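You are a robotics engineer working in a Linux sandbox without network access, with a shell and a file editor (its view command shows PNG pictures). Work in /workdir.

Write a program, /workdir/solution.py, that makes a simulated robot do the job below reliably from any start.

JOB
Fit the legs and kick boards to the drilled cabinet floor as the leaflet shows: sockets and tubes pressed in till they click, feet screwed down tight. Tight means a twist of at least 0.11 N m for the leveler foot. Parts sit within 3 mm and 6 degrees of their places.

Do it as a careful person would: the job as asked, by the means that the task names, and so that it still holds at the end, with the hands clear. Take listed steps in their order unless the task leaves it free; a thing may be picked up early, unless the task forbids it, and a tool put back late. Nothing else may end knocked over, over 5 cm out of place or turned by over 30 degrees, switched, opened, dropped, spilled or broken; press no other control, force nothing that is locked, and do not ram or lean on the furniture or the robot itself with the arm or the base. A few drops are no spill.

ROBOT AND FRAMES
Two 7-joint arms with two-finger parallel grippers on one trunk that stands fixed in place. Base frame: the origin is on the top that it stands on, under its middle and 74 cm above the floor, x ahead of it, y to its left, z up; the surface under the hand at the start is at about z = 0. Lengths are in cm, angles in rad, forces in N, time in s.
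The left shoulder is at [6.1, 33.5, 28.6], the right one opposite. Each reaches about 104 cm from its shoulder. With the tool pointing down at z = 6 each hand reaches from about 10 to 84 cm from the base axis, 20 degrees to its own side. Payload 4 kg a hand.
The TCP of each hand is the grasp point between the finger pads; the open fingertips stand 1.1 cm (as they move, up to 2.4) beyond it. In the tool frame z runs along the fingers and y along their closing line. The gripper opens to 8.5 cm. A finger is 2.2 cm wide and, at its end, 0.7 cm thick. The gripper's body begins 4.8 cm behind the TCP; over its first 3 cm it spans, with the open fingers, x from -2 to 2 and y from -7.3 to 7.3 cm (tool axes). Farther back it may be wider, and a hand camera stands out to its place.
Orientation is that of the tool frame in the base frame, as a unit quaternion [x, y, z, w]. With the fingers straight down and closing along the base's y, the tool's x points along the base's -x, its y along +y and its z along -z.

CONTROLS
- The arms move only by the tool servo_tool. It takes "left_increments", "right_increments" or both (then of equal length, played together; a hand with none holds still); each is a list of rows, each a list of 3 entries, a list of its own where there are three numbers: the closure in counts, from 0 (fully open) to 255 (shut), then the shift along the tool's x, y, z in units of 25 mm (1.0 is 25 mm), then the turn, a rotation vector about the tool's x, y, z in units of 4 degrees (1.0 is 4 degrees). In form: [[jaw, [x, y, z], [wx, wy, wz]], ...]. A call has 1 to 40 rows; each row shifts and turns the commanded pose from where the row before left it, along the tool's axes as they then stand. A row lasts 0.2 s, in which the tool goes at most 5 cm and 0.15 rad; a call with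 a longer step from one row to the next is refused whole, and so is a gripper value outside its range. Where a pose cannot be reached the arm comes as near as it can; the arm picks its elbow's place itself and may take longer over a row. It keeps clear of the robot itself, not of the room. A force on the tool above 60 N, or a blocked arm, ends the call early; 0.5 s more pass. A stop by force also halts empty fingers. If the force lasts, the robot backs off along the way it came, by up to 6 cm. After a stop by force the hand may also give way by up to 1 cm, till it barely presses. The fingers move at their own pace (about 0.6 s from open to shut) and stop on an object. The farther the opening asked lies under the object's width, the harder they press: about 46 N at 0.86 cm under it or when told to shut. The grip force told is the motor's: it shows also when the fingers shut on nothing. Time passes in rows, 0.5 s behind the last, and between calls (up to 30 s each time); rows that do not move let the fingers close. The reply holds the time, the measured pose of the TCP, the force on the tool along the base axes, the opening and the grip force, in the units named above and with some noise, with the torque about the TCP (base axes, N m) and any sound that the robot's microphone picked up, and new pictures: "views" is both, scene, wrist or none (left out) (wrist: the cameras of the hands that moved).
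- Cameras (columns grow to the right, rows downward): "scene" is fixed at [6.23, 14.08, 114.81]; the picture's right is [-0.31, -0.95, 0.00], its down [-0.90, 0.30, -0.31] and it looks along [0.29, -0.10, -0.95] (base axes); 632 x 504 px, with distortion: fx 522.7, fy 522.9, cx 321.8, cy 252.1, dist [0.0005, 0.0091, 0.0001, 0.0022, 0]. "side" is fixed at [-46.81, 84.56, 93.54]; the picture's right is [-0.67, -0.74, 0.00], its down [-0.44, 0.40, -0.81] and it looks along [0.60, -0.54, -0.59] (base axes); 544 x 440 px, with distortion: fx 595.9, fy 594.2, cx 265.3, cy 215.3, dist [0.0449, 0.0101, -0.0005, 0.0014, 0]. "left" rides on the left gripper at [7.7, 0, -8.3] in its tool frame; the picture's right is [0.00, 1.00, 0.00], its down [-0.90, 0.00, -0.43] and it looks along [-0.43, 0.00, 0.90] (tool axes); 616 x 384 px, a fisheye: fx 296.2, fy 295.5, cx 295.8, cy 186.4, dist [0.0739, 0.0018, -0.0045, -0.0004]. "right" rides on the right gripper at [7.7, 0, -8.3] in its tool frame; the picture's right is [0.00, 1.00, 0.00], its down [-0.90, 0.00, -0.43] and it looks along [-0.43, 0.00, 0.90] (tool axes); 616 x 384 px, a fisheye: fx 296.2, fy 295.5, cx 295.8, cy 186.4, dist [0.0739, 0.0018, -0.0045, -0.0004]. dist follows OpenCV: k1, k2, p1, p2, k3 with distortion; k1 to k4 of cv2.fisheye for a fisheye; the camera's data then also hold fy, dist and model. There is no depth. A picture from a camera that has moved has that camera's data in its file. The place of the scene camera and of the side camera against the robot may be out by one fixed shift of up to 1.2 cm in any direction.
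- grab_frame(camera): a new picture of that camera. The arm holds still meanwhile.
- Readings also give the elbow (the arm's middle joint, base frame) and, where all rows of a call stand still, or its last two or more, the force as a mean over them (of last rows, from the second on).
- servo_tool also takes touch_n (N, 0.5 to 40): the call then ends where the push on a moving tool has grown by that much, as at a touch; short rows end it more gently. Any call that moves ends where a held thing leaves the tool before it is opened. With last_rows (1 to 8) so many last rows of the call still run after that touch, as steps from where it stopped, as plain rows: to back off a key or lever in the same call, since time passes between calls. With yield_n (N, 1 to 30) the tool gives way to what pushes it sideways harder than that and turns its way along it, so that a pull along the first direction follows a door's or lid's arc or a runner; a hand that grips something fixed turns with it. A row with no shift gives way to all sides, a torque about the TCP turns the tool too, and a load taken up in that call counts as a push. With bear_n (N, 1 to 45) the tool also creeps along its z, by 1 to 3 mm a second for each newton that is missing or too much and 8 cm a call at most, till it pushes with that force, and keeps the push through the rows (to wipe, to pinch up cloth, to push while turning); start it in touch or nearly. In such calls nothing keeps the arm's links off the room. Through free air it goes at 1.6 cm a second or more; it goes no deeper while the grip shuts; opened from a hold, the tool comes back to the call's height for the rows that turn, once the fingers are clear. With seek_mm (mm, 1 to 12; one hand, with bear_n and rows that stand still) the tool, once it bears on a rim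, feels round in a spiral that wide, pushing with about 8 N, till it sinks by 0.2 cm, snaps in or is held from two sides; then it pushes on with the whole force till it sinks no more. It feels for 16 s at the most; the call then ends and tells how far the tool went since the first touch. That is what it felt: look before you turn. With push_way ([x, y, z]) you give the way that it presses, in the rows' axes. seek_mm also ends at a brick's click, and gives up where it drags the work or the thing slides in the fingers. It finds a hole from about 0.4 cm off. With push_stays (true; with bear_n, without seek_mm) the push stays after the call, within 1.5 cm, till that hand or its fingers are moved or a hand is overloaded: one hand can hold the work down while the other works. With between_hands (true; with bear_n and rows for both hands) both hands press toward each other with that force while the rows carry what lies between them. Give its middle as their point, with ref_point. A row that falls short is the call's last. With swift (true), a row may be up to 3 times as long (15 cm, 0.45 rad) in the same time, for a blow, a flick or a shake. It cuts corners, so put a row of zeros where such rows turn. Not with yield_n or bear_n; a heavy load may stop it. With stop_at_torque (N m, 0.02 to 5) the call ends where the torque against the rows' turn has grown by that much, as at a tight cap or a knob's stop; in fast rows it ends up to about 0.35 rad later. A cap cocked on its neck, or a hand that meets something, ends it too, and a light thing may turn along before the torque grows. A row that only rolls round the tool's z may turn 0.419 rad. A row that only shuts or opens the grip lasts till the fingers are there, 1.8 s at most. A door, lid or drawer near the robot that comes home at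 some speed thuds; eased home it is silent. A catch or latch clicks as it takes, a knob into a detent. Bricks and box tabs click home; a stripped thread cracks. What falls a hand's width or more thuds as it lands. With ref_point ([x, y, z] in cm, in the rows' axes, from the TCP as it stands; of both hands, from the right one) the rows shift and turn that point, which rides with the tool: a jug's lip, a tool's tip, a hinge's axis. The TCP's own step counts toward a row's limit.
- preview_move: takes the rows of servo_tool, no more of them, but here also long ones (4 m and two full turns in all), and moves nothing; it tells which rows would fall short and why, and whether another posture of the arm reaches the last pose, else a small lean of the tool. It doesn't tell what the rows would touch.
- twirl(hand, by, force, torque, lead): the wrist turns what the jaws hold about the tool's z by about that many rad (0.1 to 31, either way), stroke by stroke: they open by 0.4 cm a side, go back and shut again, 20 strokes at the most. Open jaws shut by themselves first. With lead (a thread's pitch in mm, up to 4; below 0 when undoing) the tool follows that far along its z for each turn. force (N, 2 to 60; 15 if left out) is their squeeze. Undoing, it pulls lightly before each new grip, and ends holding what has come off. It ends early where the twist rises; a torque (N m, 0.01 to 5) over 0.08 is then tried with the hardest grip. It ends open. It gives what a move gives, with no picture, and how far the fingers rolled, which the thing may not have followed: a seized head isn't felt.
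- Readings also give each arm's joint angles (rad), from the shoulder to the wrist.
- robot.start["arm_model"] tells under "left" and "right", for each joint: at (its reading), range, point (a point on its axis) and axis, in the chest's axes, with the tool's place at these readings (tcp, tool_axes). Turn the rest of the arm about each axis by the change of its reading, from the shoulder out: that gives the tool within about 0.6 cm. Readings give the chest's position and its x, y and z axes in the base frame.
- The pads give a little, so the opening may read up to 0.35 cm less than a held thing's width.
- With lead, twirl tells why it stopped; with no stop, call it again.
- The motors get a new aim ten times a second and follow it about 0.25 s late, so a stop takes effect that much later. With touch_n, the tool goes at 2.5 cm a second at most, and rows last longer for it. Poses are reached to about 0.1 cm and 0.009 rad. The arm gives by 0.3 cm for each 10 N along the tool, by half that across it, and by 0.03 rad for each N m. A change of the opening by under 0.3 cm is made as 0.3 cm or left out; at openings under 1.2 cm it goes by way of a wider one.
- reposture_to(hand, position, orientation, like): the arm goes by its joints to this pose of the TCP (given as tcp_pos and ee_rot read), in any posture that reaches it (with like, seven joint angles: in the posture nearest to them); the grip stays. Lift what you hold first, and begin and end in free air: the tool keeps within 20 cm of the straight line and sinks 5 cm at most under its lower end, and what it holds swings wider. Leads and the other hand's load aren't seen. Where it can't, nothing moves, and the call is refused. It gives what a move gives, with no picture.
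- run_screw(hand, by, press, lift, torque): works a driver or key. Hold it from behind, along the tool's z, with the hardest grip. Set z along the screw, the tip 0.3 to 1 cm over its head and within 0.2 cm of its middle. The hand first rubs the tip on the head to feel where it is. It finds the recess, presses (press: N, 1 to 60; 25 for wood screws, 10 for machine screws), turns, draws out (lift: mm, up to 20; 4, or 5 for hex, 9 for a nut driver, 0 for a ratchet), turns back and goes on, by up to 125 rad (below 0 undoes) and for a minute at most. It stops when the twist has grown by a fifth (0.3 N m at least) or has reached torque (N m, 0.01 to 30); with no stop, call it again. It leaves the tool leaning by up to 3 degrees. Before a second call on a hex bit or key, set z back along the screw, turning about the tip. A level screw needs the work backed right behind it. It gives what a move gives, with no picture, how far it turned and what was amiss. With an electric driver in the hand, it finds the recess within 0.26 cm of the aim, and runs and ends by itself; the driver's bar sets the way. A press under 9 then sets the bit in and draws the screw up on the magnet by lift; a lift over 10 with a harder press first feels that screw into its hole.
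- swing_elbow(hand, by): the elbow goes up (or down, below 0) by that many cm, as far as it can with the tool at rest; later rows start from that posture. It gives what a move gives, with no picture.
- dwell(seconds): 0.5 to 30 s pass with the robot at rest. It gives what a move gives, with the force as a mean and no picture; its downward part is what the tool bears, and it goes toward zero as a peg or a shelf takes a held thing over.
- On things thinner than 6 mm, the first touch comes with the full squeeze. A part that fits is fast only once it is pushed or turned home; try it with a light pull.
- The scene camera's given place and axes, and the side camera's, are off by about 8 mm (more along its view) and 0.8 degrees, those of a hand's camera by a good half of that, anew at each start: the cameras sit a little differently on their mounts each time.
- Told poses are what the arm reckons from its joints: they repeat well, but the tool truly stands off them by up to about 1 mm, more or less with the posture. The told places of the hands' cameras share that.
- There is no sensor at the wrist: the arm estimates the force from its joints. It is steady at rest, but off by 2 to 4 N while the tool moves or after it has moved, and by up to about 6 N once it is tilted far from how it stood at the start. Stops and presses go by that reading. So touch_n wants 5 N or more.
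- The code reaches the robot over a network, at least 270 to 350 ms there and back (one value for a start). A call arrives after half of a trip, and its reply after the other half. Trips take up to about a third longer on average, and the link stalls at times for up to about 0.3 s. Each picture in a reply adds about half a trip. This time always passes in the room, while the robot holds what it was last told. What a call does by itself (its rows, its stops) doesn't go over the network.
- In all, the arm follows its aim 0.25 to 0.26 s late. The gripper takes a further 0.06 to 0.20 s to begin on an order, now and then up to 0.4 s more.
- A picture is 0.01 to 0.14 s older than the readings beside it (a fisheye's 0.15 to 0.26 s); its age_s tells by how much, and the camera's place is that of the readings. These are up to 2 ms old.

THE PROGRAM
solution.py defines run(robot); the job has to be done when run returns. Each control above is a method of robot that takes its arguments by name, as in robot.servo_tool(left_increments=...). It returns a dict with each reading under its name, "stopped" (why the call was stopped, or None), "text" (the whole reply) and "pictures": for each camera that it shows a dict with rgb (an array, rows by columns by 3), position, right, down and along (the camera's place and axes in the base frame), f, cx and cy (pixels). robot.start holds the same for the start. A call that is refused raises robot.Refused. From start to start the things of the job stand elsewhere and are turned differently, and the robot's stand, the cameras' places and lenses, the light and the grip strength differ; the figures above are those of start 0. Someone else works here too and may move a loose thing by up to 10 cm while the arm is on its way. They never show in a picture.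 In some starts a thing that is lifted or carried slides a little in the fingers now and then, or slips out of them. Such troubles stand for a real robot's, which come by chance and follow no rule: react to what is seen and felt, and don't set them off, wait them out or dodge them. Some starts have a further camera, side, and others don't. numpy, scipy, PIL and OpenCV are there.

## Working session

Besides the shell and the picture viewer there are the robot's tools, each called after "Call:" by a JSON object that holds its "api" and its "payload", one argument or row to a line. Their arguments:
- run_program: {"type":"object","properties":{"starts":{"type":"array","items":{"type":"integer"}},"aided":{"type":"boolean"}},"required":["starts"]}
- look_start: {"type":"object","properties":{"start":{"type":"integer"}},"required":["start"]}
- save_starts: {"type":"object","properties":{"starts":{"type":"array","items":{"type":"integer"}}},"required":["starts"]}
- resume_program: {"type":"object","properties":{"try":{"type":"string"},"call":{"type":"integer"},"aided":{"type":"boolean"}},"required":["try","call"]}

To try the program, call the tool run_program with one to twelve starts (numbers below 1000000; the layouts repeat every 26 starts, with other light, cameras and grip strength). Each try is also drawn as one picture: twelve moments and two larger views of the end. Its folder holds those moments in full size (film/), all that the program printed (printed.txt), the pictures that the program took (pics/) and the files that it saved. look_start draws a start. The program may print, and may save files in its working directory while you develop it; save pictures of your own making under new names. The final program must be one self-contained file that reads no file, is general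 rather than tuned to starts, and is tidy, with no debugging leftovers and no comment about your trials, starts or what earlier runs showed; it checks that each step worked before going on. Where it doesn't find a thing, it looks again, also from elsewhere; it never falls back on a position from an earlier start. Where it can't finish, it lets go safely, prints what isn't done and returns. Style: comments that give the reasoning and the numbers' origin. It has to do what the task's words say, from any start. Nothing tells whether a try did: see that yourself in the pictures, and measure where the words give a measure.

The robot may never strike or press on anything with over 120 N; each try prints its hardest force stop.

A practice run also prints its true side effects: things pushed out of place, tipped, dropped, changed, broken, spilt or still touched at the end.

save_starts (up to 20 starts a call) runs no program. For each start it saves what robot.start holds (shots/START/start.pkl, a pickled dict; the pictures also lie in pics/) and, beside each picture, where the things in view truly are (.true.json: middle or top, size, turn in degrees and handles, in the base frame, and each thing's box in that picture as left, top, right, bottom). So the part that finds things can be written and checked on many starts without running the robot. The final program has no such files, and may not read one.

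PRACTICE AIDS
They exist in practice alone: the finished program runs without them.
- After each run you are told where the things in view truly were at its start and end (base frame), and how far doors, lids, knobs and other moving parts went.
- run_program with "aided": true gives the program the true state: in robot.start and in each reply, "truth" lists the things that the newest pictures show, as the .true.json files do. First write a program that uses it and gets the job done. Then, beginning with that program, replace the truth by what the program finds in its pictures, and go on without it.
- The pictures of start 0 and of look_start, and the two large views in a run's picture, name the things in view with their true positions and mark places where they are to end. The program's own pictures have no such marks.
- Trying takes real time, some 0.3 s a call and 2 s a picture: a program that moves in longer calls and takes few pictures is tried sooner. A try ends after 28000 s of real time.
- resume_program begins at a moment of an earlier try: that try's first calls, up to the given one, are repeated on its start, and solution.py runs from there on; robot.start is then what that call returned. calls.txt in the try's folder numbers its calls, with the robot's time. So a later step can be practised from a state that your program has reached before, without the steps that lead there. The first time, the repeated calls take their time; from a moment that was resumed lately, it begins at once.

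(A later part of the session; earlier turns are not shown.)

```bash
cd /workdir && cat src/p0_head.py src/p1_shapes.py src/p2_arm.py
```

```text
"""Fit legs and kick boards to a drilled cabinet floor with a two-armed robot.

The leaflet's order is kept: sockets, tubes, long board, corner connector, short board, feet.
Lengths are in cm, angles in rad, forces in N; poses are 4 x 4 matrices in the base frame.
"""
import collections
import functools
import itertools
import math

import cv2
import numpy as np
from scipy.sparse.csgraph import dijkstra
from scipy.spatial.transform import Rotation


# ======================================================================== poses and solids

X, Y, Z = np.eye(3)
DEG = math.pi / 180


def shift(v):
    """The pose(s) that shift by v."""
    v = np.asarray(v, float)
    pose = np.tile(np.eye(4), v.shape[:-1] + (1, 1))
    pose[..., :3, 3] = v
    return pose


def turn(axis, angle):
    """The pose(s) that turn about a unit axis through the origin."""
    k = np.cross(np.eye(3), axis)
    angle = np.asarray(angle, float)[..., None, None]
    pose = np.tile(np.eye(4), angle.shape[:-2] + (1, 1))
    pose[..., :3, :3] += np.sin(angle) * k + (1 - np.cos(angle)) * (k @ k)
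    return pose


def twist(shift_and_rotvec):
    """The pose of a shift and a rotation vector."""
    pose = shift(shift_and_rotvec[:3])
    pose[:3, :3] = Rotation.from_rotvec(shift_and_rotvec[3:]).as_matrix()
    return pose


def flat(x, y, yaw, z=0.0):
    return shift([x, y, z]) @ turn(Z, yaw)


def inv(pose):
    return np.linalg.inv(pose)


def place(pose):
    return pose[..., :3, 3]


def heading(pose):
    return math.atan2(pose[1, 0], pose[0, 0])


def carry(pose, points):
    """Points (n x 3) under a pose or under each of several."""
    return np.asarray(points) @ np.swapaxes(pose[..., :3, :3], -1, -2) + pose[..., None, :3, 3]


def length(v):
    return np.linalg.norm(v, axis=-1)


def unit(v):
    return v / np.maximum(length(v), 1e-9)[..., None]


def apart(a, b):
    """Distance and angle between two poses."""
    return length(place(a) - place(b)), Rotation.from_matrix(a[:3, :3].T @ b[:3, :3]).magnitude()


def between(a, b, share):
    """The pose at that share of the straight way from a to b."""
    rotvec = Rotation.from_matrix(a[:3, :3].T @ b[:3, :3]).as_rotvec()
    return shift(share * (place(b) - place(a))) @ a @ twist([0, 0, 0, *(share * rotvec)])


class Solid(collections.namedtuple("Solid", "pose half round")):
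    """A box or (round) a cylinder along its z, by its middle and half sizes."""

    def moved(self, pose):
        return Solid(pose @ self.pose, self.half, self.round)

    def grown(self, by):
        return Solid(self.pose, self.half + by, self.round)

    def distance(self, points):
        """Signed distance of points from the surface."""
        local = np.abs((points - place(self.pose)) @ self.pose[:3, :3])
        if self.round:
            over = np.stack([np.hypot(local[:, 0], local[:, 1]), local[:, 2]], 1) - self.half[1:]
        else:
            over = local - self.half
        return length(np.maximum(over, 0)) + np.minimum(over.max(1), 0)

    def hides(self, eye, points):
        """Which points the solid hides from the eye."""
        o = (eye - place(self.pose)) @ self.pose[:3, :3]
        d = (points - eye) @ self.pose[:3, :3] + 1e-9
        a, b = (-self.half - o) / d, (self.half - o) / d
        enter, leave = np.minimum(a, b).max(1), np.maximum(a, b).min(1)
        if self.round:
            dd = d[:, 0] ** 2 + d[:, 1] ** 2
            middle = -(d[:, :2] @ o[:2]) / dd
            chord = np.sqrt(np.maximum(middle ** 2 - (o[:2] @ o[:2] - self.half[0] ** 2) / dd, 0))
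            enter, leave = np.maximum(enter, middle - chord), np.minimum(leave, middle + chord)
        return (enter < leave) & (enter < 1) & (leave > 0)

    def pieces(self):
        """The solid cut into pieces that are short enough to look straight in a fisheye picture."""
        counts = np.ceil(self.half / 5).astype(int)
        if self.round:
            counts[:2] = 1
        half = self.half / counts
        return [Solid(self.pose @ shift((2 * np.array(index) + 1) * half - self.half), half, self.round)
                for index in np.ndindex(*counts)]

    def corners(self):
        """Points whose hull is the solid."""
        if self.round:
            around = np.arange(16) * math.pi / 8
            local = [(math.cos(a), math.sin(a), z) for z in (-1, 1) for a in around]
        else:
            local = list(itertools.product((-1, 1), repeat=3))
        return carry(self.pose, local * self.half)


def box(x0, x1, y0, y1, z0, z1):
    low, high = np.array([x0, y0, z0], float), np.array([x1, y1, z1], float)
    return Solid(shift((low + high) / 2), np.abs(high - low) / 2, False)


def cylinder(radius, z0, z1, x=0.0, y=0.0):
    return Solid(shift([x, y, (z0 + z1) / 2]), np.array([radius, radius, (z1 - z0) / 2]), True)


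def gaps(points, radii, solids, far=3.0):
    """The least gap, up to `far`, between each set of balls (n x m x 3) and the solids."""
    points, radii = points.reshape(-1, 3), np.broadcast_to(radii, points.shape[:-1])
    count, radii = radii.shape, radii.ravel()
    gap = np.full(len(points), far)
    x, y, low = points[:, 0].copy(), points[:, 1].copy(), points[:, 2] - radii - far
    for solid in solids:
        extent = np.abs(solid.pose[:3, :3]) @ solid.half
        middle = place(solid.pose)
        near = np.flatnonzero(low < middle[2] + extent[2])
        near = near[np.abs(y[near] - middle[1]) < extent[1] + far + radii[near]]
        near = near[np.abs(x[near] - middle[0]) < extent[0] + far + radii[near]]
        if len(near):
            gap[near] = np.minimum(gap[near], solid.distance(points[near]) - radii[near])
    return gap.reshape(count).min(-1)


# ======================================================================== the kit and the bench
# Sizes were measured in calibrated hand-camera pictures and by touch. Each part's origin lies in
# the middle of the end that goes down, with z up as the part is fitted.

FLOOR_TOP = 1.8
HOLES = [(-9.5, -7.5), (9.5, -7.5), (-9.5, 7.5), (9.5, 7.5)]    # the front is the floor's -y side
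PITCH = 0.4                          # of a foot's thread, which has three turns
CLIP_OUT = 3.95                      # from a board's middle plane to the axes of its clips
CLIPS = {"long board": ((-10.6, 8.4), 3.4, 4.6), "short board": ((-6.4, 8.6), 4.8, 6.0)}   # x, z, z


def board_shape(kind, half_length):
    along, z0, z1 = CLIPS[kind]
    return ([box(-half_length, half_length, -0.6, 0.6, 0, 9)]
            + [box(x - 0.75, x + 0.75, 0.6, CLIP_OUT - 1.7, z0, z1) for x in along]
            + [cylinder(1.85, z0, z1, x, CLIP_OUT) for x in along])


SHAPES = {
    "floor": [box(-15, 15, -13, 13, 0, FLOOR_TOP)],
    "socket": [cylinder(0.7, 0, 1.2), cylinder(2.8, 1.2, 1.6), cylinder(1.88, 1.6, 4.2)],
    "tube": [cylinder(1.4, 0.12, 8.98), cylinder(1.06, 0, 9.1)],     # bevelled ends, one with a bore
    "foot": [cylinder(0.9, 0, 1.6), cylinder(2.3, 1.6, 3.4)],       # the ribs of its pad stand out to 2.4
    "long board": board_shape("long board", 13.6),
    "short board": board_shape("short board", 11.6),
    # A square core with two channels, open toward +x and +y, between fins.
    "connector": [box(-0.9, 0.9, -0.9, 0.9, 0, 9),
                  box(0.9, 1.7, -0.9, -0.7, 0, 9), box(0.9, 1.7, 0.7, 0.9, 0, 9),
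                  box(-0.9, -0.7, 0.9, 1.7, 0, 9), box(0.7, 0.9, 0.9, 1.7, 0, 9)],
    "racks": [box(-16, 16, y - 2.25, y + 2.25, 0, top) for y, top in ((8, 1.4), (0, 1.4), (-7.5, 1.8))],
    # The leaflet leans back from its lower edge (the origin) on a stand behind it.
    "leaflet": [box(0, 31.2, -21, 21, -0.1, 0.1).moved(turn(Y, -60 * DEG)), box(0, 17, -21, 21, 0, 0.2)],
}
ROUND = ("socket", "tube", "foot")
BOARDS = ("long board", "short board")

# The places in the floor's frame, as the leaflet's view from above has them. The connector's core
# clears the boards' ends by only 0.05 cm, so they are set 0.12 cm off it, within the play of their clips.
CORNER = (HOLES[0][0] - CLIP_OUT, HOLES[0][1] - CLIP_OUT)
SEATS = {
    "socket": [shift([x, y, 0.6]) for x, y in HOLES],
    "tube": [shift([x, y, 2.3]) for x, y in HOLES],
    "foot": [shift([x, y, 9.8]) for x, y in HOLES],
    "long board": [flat(1.1 + 0.12, CORNER[1], 0, FLOOR_TOP)],
    "short board": [flat(CORNER[0], 1.1 + 0.12, -math.pi / 2, FLOOR_TOP)],
    "connector": [flat(*CORNER, 0, FLOOR_TOP)],
}

# How far over its seat a part first meets what it goes into or over.
ENTRY = {"socket": 1.2, "tube": 2.5, "long board": 6.2, "short board": 4.8, "connector": 9.0, "foot": 1.6}
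# How far over its seat it is let go: a foot lies on the start of its thread, and the connector
# slides down the rest by itself, as one finger is then just over a board.
PROUD = {"connector": 2.4, "foot": 1.2}

# The robot's camera post (foot, plate, leaning pole) and the two columns that carry the arms.
POST = [cylinder(5.3, 0, 7), cylinder(4, 7, 11), box(-13, 8, -3.2, 3.2, 9, 13),
        cylinder(2.4, 0, 100).moved(shift([0, 0, 11]) @ turn(Y, -15.5 * DEG))]
COLUMNS = {side: [cylinder(4.9, 0, 28, 6, y), box(-1, 6, y - 3.6, y + 3.6, 0, 9)]
           for side, y in (("left", 33), ("right", -33))}


class Thing:
    """A part or a piece of furniture; a fitted part has a seat, its pose in the floor's frame."""

    def __init__(self, kind, pose, seat=None):
        self.kind, self.pose, self.seat = kind, pose, seat
        self.score = 0.0             # how well it matched the pictures
        self.bore = 0.0              # of a tube: the evidence that its open end is its top
        self.home = False            # it is fitted for good: clicked in, screwed tight
        self.lost = False            # it has gone to a place not yet known
        self.tried = []              # tool poses in which a hand has gone for it
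        self.offered = 0             # how often it has been brought to a seat since it was picked up

    @property
    def checked(self):
        """Whether it is known which end is which."""
        return self.kind != "tube" or self.bore >= 0.2

    def solids(self):
        return [solid.moved(self.pose) for solid in SHAPES[self.kind]]

    def middle(self):
        return place(self.pose @ shift([0, 0, height(self.kind) / 2]))


def solids_of(things):
    return [solid for thing in things for solid in thing.solids()]


def height(kind):
    return max(solid.pose[2, 3] + solid.half[2] for solid in SHAPES[kind])


def balls(kind):
    """Small balls all over a part, to check its way while it is carried."""
    points = []
    for solid in SHAPES[kind]:
        steps = [np.linspace(-h, h, 2 + int(h)) for h in solid.half]
        if solid.round:
            around = np.arange(8) * math.pi / 4
            local = [(solid.half[0] * math.cos(a), solid.half[0] * math.sin(a), z)
                     for a in around for z in steps[2]]
        else:
            local = list(itertools.product(*steps))
        points.append(carry(solid.pose, local))
    return np.vstack(points)


# ======================================================================== the robot's geometry

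FULL_OPENING = 8.5
DOWN = turn(Y, math.pi)              # fingers down, the camera on the side of -x
# The hand camera in the tool frame: x to the picture's right, y down it, z along the view.
CAMERA = shift([7.7, 0, -8.3]) @ turn(Y, -math.asin(0.43)) @ turn(Z, math.pi / 2)


def tip_reach(opening):
    """How far the fingertips stand beyond the TCP: they swing on 5.67 cm links (fitted to touches)."""
    return math.sqrt(5.67 ** 2 - (max(opening, 1.1) / 2 - 0.55) ** 2) - 3.2


def pad_balls(opening):
    """The finger pads (2.2 x 0.7 x 3.8 cm) in the tool frame, as rows of x, y, z, radius."""
    y, tip = opening / 2, tip_reach(opening)
    one = [(x, y + 0.35, tip - back, 0.35) for x in (-0.75, 0, 0.75) for back in (0.35, 1.1, 2.0, 3.0)]
    one += [(x, y + out, tip, 0) for x in (-1.1, 1.1) for out in (0, 0.7)]
    return np.vstack([one, np.multiply(one, [1, -1, 1, 1])])


def body_balls(opening):
    """The rest of the hand likewise: links, palm, hand camera and the wrist's sensor housing."""
    y, tip = opening / 2, tip_reach(opening)
    knuckle, root = np.array([y + 2.2, tip - 5.0]), np.array([5.2 + y / 4, -8.4])
    hinge, pivot = np.array([y + 0.7, tip - 4.6]), np.array([1.3, -7.6])
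    one = [(0, y + 0.65, tip - 2.6, 0.7)]
    one += [(x, y + 1.1, tip - 3.8, 0.9) for x in (-0.5, 0.5)]
    one += [(x, *(knuckle + s * (root - knuckle)), 1.1) for x in (-0.5, 0.5) for s in (0, 0.35, 0.7, 1)]
    one += [(x, *(hinge + s * (pivot - hinge)), 1.0) for x in (-1, 1) for s in (0, 0.4, 0.8)]
    one += [(0, 2.0, -8.6, 2.6), (0, 4.2, -8.8, 1.7), (6.2, 2.8, -18.2, 2.2)]
    middle = [(0, 0, -10.8, 4.0), (0, 0, -14, 4.2), (5, 0, -11.5, 1.8), (8.2, 0, -9.4, 3.0),
              (6.2, 0, -18.2, 2.4)]
    return np.vstack([one, np.multiply(one, [1, -1, 1, 1]), middle])


class Chain:
    """One arm's kinematics, from the model that the robot tells."""

    def __init__(self, start, side):
        model, chest = start["arm_model"][side], np.array(start["chest position"])
        self.limits = np.array(model["range"])
        self.axes, self.points = unit(np.array(model["axis"])), np.array(model["point"]) + chest
        self.tool = shift(np.array(model["tcp"]) + chest)
        self.tool[:3, :3] = Rotation.from_matrix(np.transpose(model["tool_axes"])).as_matrix()
        # Refer all to zero readings, where the arm stands straight up with axes along z and y.
        self.tool, self.points, self.axes = self.forward(-np.array(model["at"]))
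        self.signs = np.sign(self.axes.sum(1))

    def forward(self, q):
        """The tool's pose, and a point and the axis of each joint."""
        q = np.asarray(q, float)
        link = np.tile(np.eye(4), q.shape[:-1] + (1, 1))
        points, axes = [], []
        for i, (point, axis) in enumerate(zip(self.points, self.axes)):
            points.append(link[..., :3, :3] @ point + place(link))
            axes.append(link[..., :3, :3] @ axis)
            link = link @ turn(axis, q[..., i])
            link[..., :3, 3] = points[-1] - link[..., :3, :3] @ point
        return link @ self.tool, np.stack(points, -2), np.stack(axes, -2)

    def follow(self, q, pose, steps=3):
        """Joints for a nearby pose by the least change, as the robot's servo finds them."""
        for _ in range(steps):
            tool, points, axes = self.forward(q)
            lever = np.cross(axes, place(tool)[..., None, :] - points)
            rows = np.concatenate([lever / 30, axes], -1)      # 30 cm count as much as 1 rad
            off = pose[..., :3, :3] @ np.swapaxes(tool[..., :3, :3], -1, -2)
            spin = (off - np.swapaxes(off, -1, -2))[..., [2, 0, 1], [1, 2, 0]] / 2
            error = np.concatenate([(place(pose) - place(tool)) / 30, spin], -1)[..., None]
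            q = q + (rows @ np.linalg.solve(np.swapaxes(rows, -1, -2) @ rows + 1e-3 * np.eye(6), error))[..., 0]
        return q

    def postures(self, poses):
        """Joints (n x 14 x 7) for n tool poses: seven leans of the elbow, the wrist bent either way.

        The closed form is that of a ball shoulder and a ball wrist; NaN where there is none.
        """
        upper, fore = self.points[3, 2] - self.points[1, 2], self.points[5, 2] - self.points[3, 2]
        shoulder = np.array([*self.points[0, :2], self.points[1, 2]])
        aside = self.points[2, 1] - self.points[0, 1], self.points[4, 1] - self.points[2, 1]
        wrist = (place(poses) - (self.tool[2, 3] - self.points[5, 2]) * poses[:, :3, 2] - shoulder)[:, None]
        q3 = np.array([0, -0.5, 0.5, -1.0, 1.0, -1.5, 1.5]) + 0 * wrist[..., 0]
        sideways = 0.0
        with np.errstate(invalid="ignore"):
            for _ in range(3):      # the links' small side offsets, by iteration
                square = (wrist ** 2).sum(-1) - aside[1] ** 2 - 2 * aside[0] * sideways + aside[0] ** 2
                q4 = np.arccos((square - upper ** 2 - fore ** 2) / (2 * upper * fore)) + 0 * q3
                sideways = fore * np.sin(q4) * np.sin(q3) + aside[1] * np.cos(q3) + aside[0]
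            ahead = fore * np.sin(q4) * np.cos(q3) - aside[1] * np.sin(q3)
            out = np.sqrt(wrist[..., 0] ** 2 + wrist[..., 1] ** 2 - sideways ** 2)
            q1 = np.arctan2(wrist[..., 1], wrist[..., 0]) - np.arctan2(sideways, out)
            q2 = np.arctan2(out, wrist[..., 2]) - np.arctan2(ahead, upper + fore * np.cos(q4))
            arm = turn(Z, q1) @ turn(Y, q2) @ turn(Z, q3) @ turn(Y, q4)
            rest = np.swapaxes(arm[..., :3, :3], -1, -2) @ poses[:, None, :3, :3] @ self.tool[:3, :3].T
            q5, q6 = np.arctan2(rest[..., 1, 2], rest[..., 0, 2]), np.arccos(rest[..., 2, 2])
            q7 = np.arctan2(rest[..., 2, 1], -rest[..., 2, 0])
            q = np.concatenate([np.stack([q1, q2, q3, q4, q5, q6, q7], -1),
                                np.stack([q1, q2, q3, q4, q5 + math.pi, -q6, q7 + math.pi], -1)], 1)
            return (q * self.signs + math.pi) % (2 * math.pi) - math.pi

    def room(self, q):
        """How far the joint nearest to its end is from it."""
        return np.minimum(q - self.limits[:, 0], self.limits[:, 1] - q).min(-1)

    # Balls along the links, as shares of the way from one joint's point to another's.
    LINKS = np.array([(1, 3, 0, 7.0), (1, 3, 0.2, 6.3), (1, 3, 0.4, 5.3), (1, 3, 0.6, 5.3), (1, 3, 0.8, 6.3),
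                      (3, 5, 0, 7.0), (3, 5, 0.22, 5.8), (3, 5, 0.44, 4.6), (3, 5, 0.63, 4.6),
                      (3, 5, 0.82, 5.2), (5, 6, 0, 5.8), (5, 6, 0.3, 5.0), (5, 6, 0.58, 4.3),
                      (5, 6, 0.82, 4.3)])

    def link_balls(self, q):
        """Middles and radii of the balls that cover the arm from the shoulder to the hand."""
        points = self.forward(q)[1]
        a, b = points[..., self.LINKS[:, 0].astype(int), :], points[..., self.LINKS[:, 1].astype(int), :]
        return a + self.LINKS[:, 2:3] * (b - a), self.LINKS[:, 3]
```

```bash
cd /workdir && cat src/p3_vision.py
```

```text
# ======================================================================== pictures

# Ranges of warmth, greenness and lightness against the table's, as measured on the things: all that is
# grey, black or white lies 0.5 below the table in warmth, the blue label 1.1.
GREY = ((-0.75, -0.27), (-1, 0.03))
TINTS = {"socket": (*GREY, (-9, 0.0)), "foot": (*GREY, (-1.3, 0.15)), "tube": (*GREY, (-0.65, 0.8)),
         "connector": (*GREY, (-0.1, 9)), "floor": ((-9, -0.27), (-1, 0.03), (0.1, 9)),
         "label": ((-9, -0.75), (-1, 1), (-0.8, 9)), "leaflet": ((-9, -0.22), (-1, 1), (-0.5, 9)),
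         "racks": ((-0.25, 9), (0.025, 1), (0.05, 9)), "table": ((-0.2, 9), (-1, 1), (-9, 9)),
         "clip": (*GREY, (-9, 0.2)),
         **{board: ((-9, -0.25), (0.05, 1), (-9, 9)) for board in BOARDS}}

CELL = 0.5
CELLS = np.stack(np.meshgrid(np.arange(-25, 90, CELL), np.arange(-130, 90, CELL), indexing="ij"), -1)


class View:
    """A hand camera's picture, with the robot as it stood then."""

    def __init__(self, picture, arm, arms):
        self.arm, self.rgb = arm, picture["rgb"].astype(np.float32)
        self.told = shift(picture["position"])
        self.told[:3, :3] = Rotation.from_matrix(
            np.transpose([picture["right"], picture["down"], picture["along"]])).as_matrix()
        self.focal = np.array([picture["f"], picture["fy"]])
        self.centre, self.bend = np.array([picture["cx"], picture["cy"]]), np.array(picture["dist"])
        # How far off the robot is in each pixel; the own finger pads are drawn exactly.
        self.depth = np.full(self.rgb.shape[:2], 999, np.float32)
        self.depth[-28:] = 0                     # the palm
        y, tip = arm.width / 2, tip_reach(arm.width)
        self.pads = [box(-1.2, 1.2, s * (y - 0.08), s * (y + 0.85), tip - 4.2, tip + 0.1).moved(arm.tool)
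                     for s in (-1, 1)]
        for other in arms:
            middles, radii = other.balls()
            for middle, radius in zip(middles, radii):
                if other is not arm or radius > 0.5:
                    self.paint_ball(middle, radius + (0.15 if radius < 3 else 0.5))
        for solid in POST + COLUMNS["left"] + COLUMNS["right"]:
            for piece in solid.pieces():
                self.paint(self.depth, piece.grown(0.3))
        # Colours are logarithms of ratios, which shadows hardly change, and are taken against the
        # table's: that is the commonest warm colour in the middle of the bench.
        red, green, blue = np.moveaxis(np.log(cv2.GaussianBlur(self.rgb, (0, 0), 0.8) + 8), 2, 0)
        colours = np.dstack([red - blue, green - (red + blue) / 2, (red + green + blue) / 3])
        pixels = self.pixels(np.dstack([CELLS, 0 * CELLS[..., 0]])[length(CELLS - [30, 0]) < 45])[None, ::3]
        bench = self.sample(colours, pixels)[0][self.sample(self.depth, pixels)[0] == 999]
        bench = bench[bench[:, 0] > 0.2]
        colours -= np.median(bench, 0) if len(bench) > 20 else (0.5, 0, 4.5)
        self.warm, self.green, light = np.moveaxis(colours, 2, 0)
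        bare = (self.warm > -0.15).astype(np.float32)
        self.light = light - cv2.blur(light * bare, (91, 91)) / (cv2.blur(bare, (91, 91)) + 0.1)
        self.tints = {}

    @property
    def pose(self):
        return self.told @ self.arm.mount

    def pixels(self, points):
        """Where points show, by OpenCV's fisheye model."""
        local = (points - place(self.pose)) @ self.pose[:3, :3]
        out = np.maximum(np.hypot(local[..., 0], local[..., 1]), 1e-9)
        angle = np.minimum(np.arctan2(out, local[..., 2]), 1.5)
        bent = angle * np.polyval([*self.bend[::-1], 1], angle ** 2)
        return local[..., :2] * (bent / out)[..., None] * self.focal + self.centre

    def sample(self, image, pixels, outside=0.0):
        """The image's values at pixels (n x m x 2)."""
        return cv2.remap(image, pixels.astype(np.float32), None, cv2.INTER_LINEAR,
                         borderValue=(outside,) * 4)

    def tint(self, kind):
        """How well each pixel has the kind's colour, from 0 to 1."""
        if kind not in self.tints:
            ranges = zip((self.warm, self.green, self.light), TINTS[kind], (0.15, 0.04, 0.3))
            self.tints[kind] = np.prod([np.clip(0.5 + np.minimum(image - low, high - image) / soft, 0, 1)
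                                        for image, (low, high), soft in ranges], 0)
        return self.tints[kind]

    def paint_outline(self, depth, points, distance):
        pixels = self.pixels(points)
        if ((points - place(self.pose)) @ self.pose[:3, 2]).min() > 0:
            layer = np.full_like(depth, 999)
            cv2.fillConvexPoly(layer, cv2.convexHull(np.round(pixels).astype(np.int32)), float(distance))
            np.minimum(depth, layer, out=depth)

    def paint(self, depth, solid):
        """Enter a solid in a map of depths, at the distance of its middle."""
        self.paint_outline(depth, solid.corners(), length(place(solid.pose) - place(self.pose)))

    def paint_ball(self, middle, radius):
        ray = middle - place(self.pose)
        distance = length(ray)
        if distance > 1.1 * radius:
            across = unit(np.cross(ray, self.pose[:3, 0] + 0.01))
            around = np.arange(12)[:, None] * math.pi / 6
            ring = np.cos(around) * across + np.sin(around) * np.cross(unit(ray), across)
            self.paint_outline(self.depth, middle + ring * radius / math.sqrt(1 - (radius / distance) ** 2),
                               distance - radius)

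    def shows(self, points, solids):
        """Which points are in the picture and hidden neither by the robot nor by the solids."""
        eye, pixels = place(self.pose), self.pixels(points)
        seen = self.sample(self.depth, np.round(pixels)[None])[0] > length(points - eye)
        seen &= (pixels > 2).all(1) & (pixels < np.array(self.depth.shape[::-1]) - 3).all(1)
        middle = points.mean(0)
        spread, ray = length(points - middle).max(), middle - eye
        for solid in solids + self.pads:
            offset = place(solid.pose) - eye
            aside = offset - np.clip(offset @ ray / (ray @ ray), 0, 1) * ray
            if seen.any() and length(aside) < spread + length(solid.half):
                seen &= ~solid.hides(eye, points)
        return seen


# ---------------------------------------------------------------- coarse search by colour

def evidence(kind, views, known, heights):
    """For each height a map over the table: the share of the views that show the kind's colour there."""
    total, weight = np.zeros((2, len(heights), *CELLS.shape[:2]), np.float32)
    for view in views:
        depth, tint = view.depth.copy(), view.tint(kind)
        for solid in view.pads + [piece for solid in known for piece in solid.pieces()]:
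            view.paint(depth, solid)
        for i, z in enumerate(heights):
            points = np.dstack([CELLS, np.full(CELLS.shape[:2], z)])
            pixels, distance = view.pixels(points), length(points - place(view.pose))
            # Near views count more; what is known is neither a find nor the bare table.
            sharp = (view.sample(depth, np.round(pixels)) > distance + 3) * (45 / distance) ** 3
            total[i] += sharp * view.sample(tint, pixels)
            weight[i] += sharp
    return total / (weight + 0.1)


def guesses(kind, rest, yaws, views, known, count, where=True):
    """The likeliest poses of a kind in one way of resting: its colour inside, none just around it."""
    solids = Thing(kind, rest).solids()
    corners = np.vstack([solid.corners() for solid in solids])
    top, reach = corners[:, 2].max(), int((length(corners[:, :2]).max() + 2) / CELL)
    heights = {"connector": [top - 0.3], "leaflet": [0.1]}.get(
        kind, [top - 1] if top < 5 else [0.3 * top, 0.8 * top])
    maps = evidence(kind, views, known, heights)
    steps = np.arange(-reach, reach + 1) * CELL
    best, best_yaw = np.full((2, *CELLS.shape[:2]), -9.0)
    for yaw in yaws:
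        score = 0
        for z, chart in zip(heights, maps):
            points = carry(turn(Z, -yaw), np.stack(np.meshgrid(steps, steps, z, indexing="ij"), -1).reshape(-1, 3))
            distance = np.min([solid.distance(points) for solid in solids], 0).reshape(len(steps), -1)
            inside, around = distance < 0, (distance > 0.8) & (distance < 2)
            score = score + cv2.filter2D(chart, -1, inside / inside.sum() - 0.6 * around / around.sum())
        best_yaw[score > best] = yaw
        best = np.maximum(best, score)
    poses, best = [], np.where(where, best, -9)
    for _ in range(count):
        cell = np.unravel_index(best.argmax(), best.shape)
        if best[cell] < 0.2 * len(heights):
            break
        poses.append(flat(*CELLS[cell], best_yaw[cell]) @ rest)
        best[length(CELLS - CELLS[cell]) < max(3, 0.4 * reach * CELL)] = -9
    return poses


# ---------------------------------------------------------------- exact poses from edges

# Circles that show as edges besides those of the solids.
MARKS = {"floor": [cylinder(0.72, FLOOR_TOP, FLOOR_TOP, x, y) for x, y in HOLES],
         "socket": [cylinder(1.5, 4.2, 4.2)]}


@functools.cache
def creases(kind):
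    """Points on a kind's fixed edges, and the edges' directions."""
    points, ways = [], []
    for solid in SHAPES[kind] + MARKS.get(kind, []):
        if solid.round:
            around = np.arange(24) * math.pi / 12
            ring = np.c_[np.cos(around), np.sin(around), 0 * around]
            for z in {-solid.half[2], solid.half[2]}:
                points.append(carry(solid.pose, ring * solid.half[0] + z * Z))
                ways.append(np.cross(Z, ring) @ solid.pose[:3, :3].T)
            continue
        for axis, a, b in itertools.product(range(3), (-1, 1), (-1, 1)):
            # The connector's long sides mirror the table and are faint; its ends tell more.
            count = min(round(4 * math.sqrt(solid.half[axis])), 3 if kind == "connector" else 99)
            along = (np.arange(count) + 0.5) / count * 2 - 1
            local = np.roll(np.c_[along, a + 0 * along, b + 0 * along], axis, 1)
            points.append(carry(solid.pose, local * solid.half))
            ways.append(np.tile(solid.pose[:3, axis], (count, 1)))
    points, ways = np.vstack(points), np.vstack(ways)
    if kind == "connector":         # where two of its solids join flush there is no edge
        first = np.roll(ways, 1, 1)
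        filled = sum(np.min([solid.distance(points + 0.03 * (a * first + b * np.cross(ways, first)))
                             for solid in SHAPES[kind]], 0) < 0 for a in (-1, 1) for b in (-1, 1))
        return points[filled % 2 == 1], ways[filled % 2 == 1]
    there = (points[:, 1] < CLIP_OUT + 0.9) | (kind not in BOARDS)      # the clips are open behind
    return points[there], ways[there]


def outline(thing, eye):
    """The creases of a thing, and the lines where its cylinders turn away from the eye."""
    points, ways = creases(thing.kind)
    points, ways = [carry(thing.pose, points)], [ways @ thing.pose[:3, :3].T]
    for solid in thing.solids():
        x, y, _ = carry(inv(solid.pose), [eye])[0]
        radius, count = solid.half[0], int(solid.half[2] * 3)
        if solid.round and count and math.hypot(x, y) > radius:
            for sign in (-1, 1):
                angle = math.atan2(y, x) + sign * math.acos(radius / math.hypot(x, y))
                along = ((np.arange(count) + 0.5) / count * 2 - 1) * solid.half[2]
                points.append(carry(solid.pose, along[:, None] * Z + radius * turn(Z, angle)[:3, 0]))
                ways.append(np.tile(solid.pose[:3, 2], (count, 1)))
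    return np.vstack(points), np.vstack(ways)


Edges = collections.namedtuple("Edges", "points pull miss strength")


def edges(thing, view, solids, reach):
    """Look for the thing's edges up to `reach` pixels from where they should show.

    Gives the points, the pixels that each moves across its edge per cm of shift (pull), the pixels
    by which the edge was found off (miss), and how clear it is, from 0 to 1.
    """
    points, ways = outline(thing, place(view.pose))
    seen = view.shows(points, solids + [solid.grown(-0.04) for solid in thing.solids()])
    points, ways = points[seen], ways[seen]
    if not len(points):
        return Edges(points, points, np.zeros(0), np.zeros(0))
    pixels = view.pixels(points)
    slope = (view.pixels(points[:, None] + 0.01 * np.eye(3)) - pixels[:, None]) / 0.01
    along = unit(np.einsum("ni,nij->nj", ways, slope))
    across = along[:, ::-1] * [-1, 1]
    steps = np.arange(-2 * reach - 4, 2 * reach + 5) / 2
    line = pixels[:, None] + steps[:, None] * across[:, None]
    colours = np.mean([view.sample(view.rgb, line + k * along[:, None]) for k in (-1, 0, 1)], 0)
    step = length(colours[:, 3:] - colours[:, :-3])
    contrast = step / ((colours[:, 3:] + colours[:, :-3]).mean(2) / 2 + 25)
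    steps = (steps[3:] + steps[:-3])[1:-1] / 2
    before, here, after = step[:, :-2], step[:, 1:-1], step[:, 2:]
    clear = np.clip(contrast[:, 1:-1] / 0.2 - 0.25, 0, 1) * ((here >= before) & (here > after))
    rows = np.arange(len(points))
    best = ((clear + 0.5 * contrast[:, 1:-1] * (clear > 0)) * np.exp(-(steps / reach) ** 2)).argmax(1)
    before, here, after = before[rows, best], here[rows, best], after[rows, best]
    miss = steps[best] + np.clip(0.25 * (after - before) / np.maximum(2 * here - before - after, 1e-6), -0.5, 0.5)
    return Edges(points, np.einsum("nij,nj->ni", slope, across), miss, clear[rows, best])


def levers(found, frame):
    """Pixels of miss per unit of shift and of turn along the axes of a frame."""
    return np.c_[found.pull @ frame[:3, :3], np.cross(found.points - place(frame), found.pull) @ frame[:3, :3]]


def fit(thing, views, solids, spread, frame=None, reach=6, mounts=(), riders=()):
    """Move a thing onto its edges in the views; its riders go along, and their edges count too.

    `spread` is how far it may be off in shift and turn along the frame's axes (the base's, about its
    middle, if none is given). The camera mounts of the arms given are fitted with it. Gives the share
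    of its edges that then show where they should.
    """
    frame = shift(thing.middle()) if frame is None else frame
    group = {member: member.pose for member in (thing, *riders)}
    starts = [arm.mount for arm in mounts]
    spread = np.concatenate([spread] + [[0.6] * 3 + [0.012] * 3] * len(mounts)) + 1e-6
    change = np.zeros(len(spread))

    def cover(member):
        return solids + [solid for other in group if other is not member for solid in other.solids()]

    for reach in [max(2, round(reach * share)) for share in (1, 1, 0.7, 0.5, 0.35, 0.2, 0.2)]:
        rows, misses, weights = [], [], []
        for view, member in itertools.product(views, group):
            found = edges(member, view, cover(member), reach)
            rows.append(np.hstack([levers(found, frame)]
                                  + [-levers(found, view.pose) * (arm is view.arm) for arm in mounts]))
            misses.append(found.miss)
            weights.append(found.strength)
        rows, misses, weights = np.vstack(rows), np.concatenate(misses), np.concatenate(weights)
        step = np.zeros(len(spread))
        for _ in range(4):          # least squares in which far edges lose their say
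            weighed = rows.T * weights / (1 + ((misses - rows @ step) / (0.3 * reach)) ** 2) ** 2
            step = np.linalg.solve(weighed @ rows + np.diag(spread ** -2.0), weighed @ misses - change / spread ** 2)
        change += step
        for member, start in group.items():
            member.pose = frame @ twist(change[:6]) @ inv(frame) @ start
        for i, arm in enumerate(mounts):
            arm.mount = starts[i] @ twist(change[6 * i + 6:6 * i + 12])
    return support([edges(member, view, cover(member), 3) for view, member in itertools.product(views, group)])


def support(found):
    """The share of edges that show within about a pixel and 0.05 cm of their places."""
    return (sum((f.strength * np.exp(-(f.miss / (0.9 + 0.05 * length(f.pull))) ** 2)).sum() for f in found)
            / (sum(len(f.miss) for f in found) + 5))


# ---------------------------------------------------------------- finding things

def resting(kind, tilt, axis=Y):
    """The pose of a kind that lies on the table with its middle over the origin, tilted by degrees."""
    pose = turn(axis, tilt * DEG) @ shift([0, 0, -height(kind) / 2])
    return shift([0, 0, -min(solid.corners()[:, 2].min() for solid in Thing(kind, pose).solids())]) @ pose


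def spun(pose, kind, count):
    """A pose turned about the upright through the thing's middle, in `count` equal steps."""
    middle = shift(Thing(kind, pose).middle())
    return list(middle @ turn(Z, np.arange(count) * 2 * math.pi / count) @ inv(middle) @ pose)


def best_views(thing, views, solids, count=6):
    """The views that show most of a thing from nearest by."""
    points = carry(thing.pose, balls(thing.kind))
    worth = [view.shows(points, solids).mean() / length(thing.middle() - place(view.pose)) ** 2 for view in views]
    return [views[i] for i in np.argsort(worth)[::-1][:count] if worth[i] > 0]


def shade(points, views, solids, image):
    """The mean of image(view) at the points, in all views that show them."""
    values = [view.sample(image(view), view.pixels(points)[None])[0][view.shows(points, solids)] for view in views]
    return np.concatenate(values).sum() / max(1, sum(map(len, values)))


def colouring(thing, views, solids):
    """How well the thing has its kind's colour, from 0 to 1."""
    body = max(thing.solids(), key=lambda solid: solid.half.prod())
    points = carry(body.pose, list(itertools.product((-0.55, 0, 0.55), repeat=3)) * body.half)
    if thing.kind == "connector":    # only its upper face does not mirror the table
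        points[:, 2] = body.corners()[:, 2].max()
    match = shade(points, views, solids, lambda view: view.tint(thing.kind))
    if thing.kind in BOARDS:         # the grey stems of its clips tell which way it faces
        stems = np.array([place(stem.pose @ shift([x, y, stem.half[2]]))
                          for stem in thing.solids()[1:3] for x in (-0.3, 0.3) for y in (0, 0.5)])
        match *= 0.5 + 0.5 * shade(stems, views, solids + [body], lambda view: view.tint("clip"))
    return match


def settle(kind, poses, views, solids, reach=6):
    """The best fit of a kind from several first poses at about one place, as a thing with a score."""
    things = [Thing(kind, pose) for pose in poses]
    views = best_views(things[0], views, solids)
    for thing in things:
        # Sockets and feet wobble on their narrow ends by up to 6 degrees.
        lean = {"socket": 0.06, "foot": 0.06, "tube": 0.015}.get(kind, 0)
        match = fit(thing, views, solids, [1, 1, 0.05 + lean, lean, lean, 0.3], reach=reach) if views else 0
        thing.score = match and match * colouring(thing, views, solids)
    return max(things, key=lambda thing: thing.score)


def variants(thing):
    """Poses at a thing's place that look much alike in a coarse search."""
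    if thing.kind == "socket":       # it stands on its peg, or leans on peg and flange
        leaning = shift(thing.middle() * [1, 1, 0]) @ resting("socket", 29)
        return [shift(thing.middle() - [0, 0, 2.1])] + spun(leaning, "socket", 6)
    return spun(thing.pose, thing.kind, {"connector": 12, "tube": 1, "foot": 1}.get(thing.kind, 2))


def overlap(a, b):
    points = carry(a.pose, balls(a.kind))
    points += 0.35 * (a.middle() - points)
    return min(solid.distance(points).min() for solid in b.solids()) < -0.1


def hiding(things):
    """Solids that hide what lies behind the things, but not the edges of what touches them."""
    return [solid.grown(-min(0.1, solid.half.min() / 2)) for solid in solids_of(things)]


def search(kinds, views, known):
    """The best new things for a list of kinds (one each), of which none stands in another."""
    solids, taken = hiding(known), solids_of(thing for thing in known if thing.kind != "racks")
    table = cv2.blur(evidence("table", views, taken, [0])[0], (25, 25)) > 0.35     # over 12 cm each way
    found = []
    for kind in set(kinds):
        for tilt, step in RESTS[kind]:
            yaws = np.arange(0, 180, step) * DEG
            for pose in guesses(kind, resting(kind, tilt), yaws, views, taken, 2 * kinds.count(kind) + 6,
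                                table | (kind in BOARDS)):
                thing = settle(kind, [pose], views, solids, 6 if kind in ROUND else 10)
                if thing.score > (0.08 if kind in BOARDS else 0.2):
                    found.append(max(thing, settle(kind, variants(thing), views, solids), key=lambda t: t.score))
    chosen, wanted = [], list(kinds)
    for thing in sorted(found, key=lambda t: -t.score):
        if thing.kind in wanted and thing.score > 0.25 and not any(overlap(thing, other) for other in chosen):
            chosen.append(thing)
            wanted.remove(thing.kind)
    if chosen and wanted:            # what stands close beside a find shows better once that is known
        chosen += search(wanted, views, known + chosen)
    return chosen


RESTS = {"socket": [(0, 180)], "foot": [(0, 180)], "tube": [(0, 180), (90, 10)], "connector": [(0, 180)],
         **{kind: [(0, 5)] for kind in BOARDS}}
```

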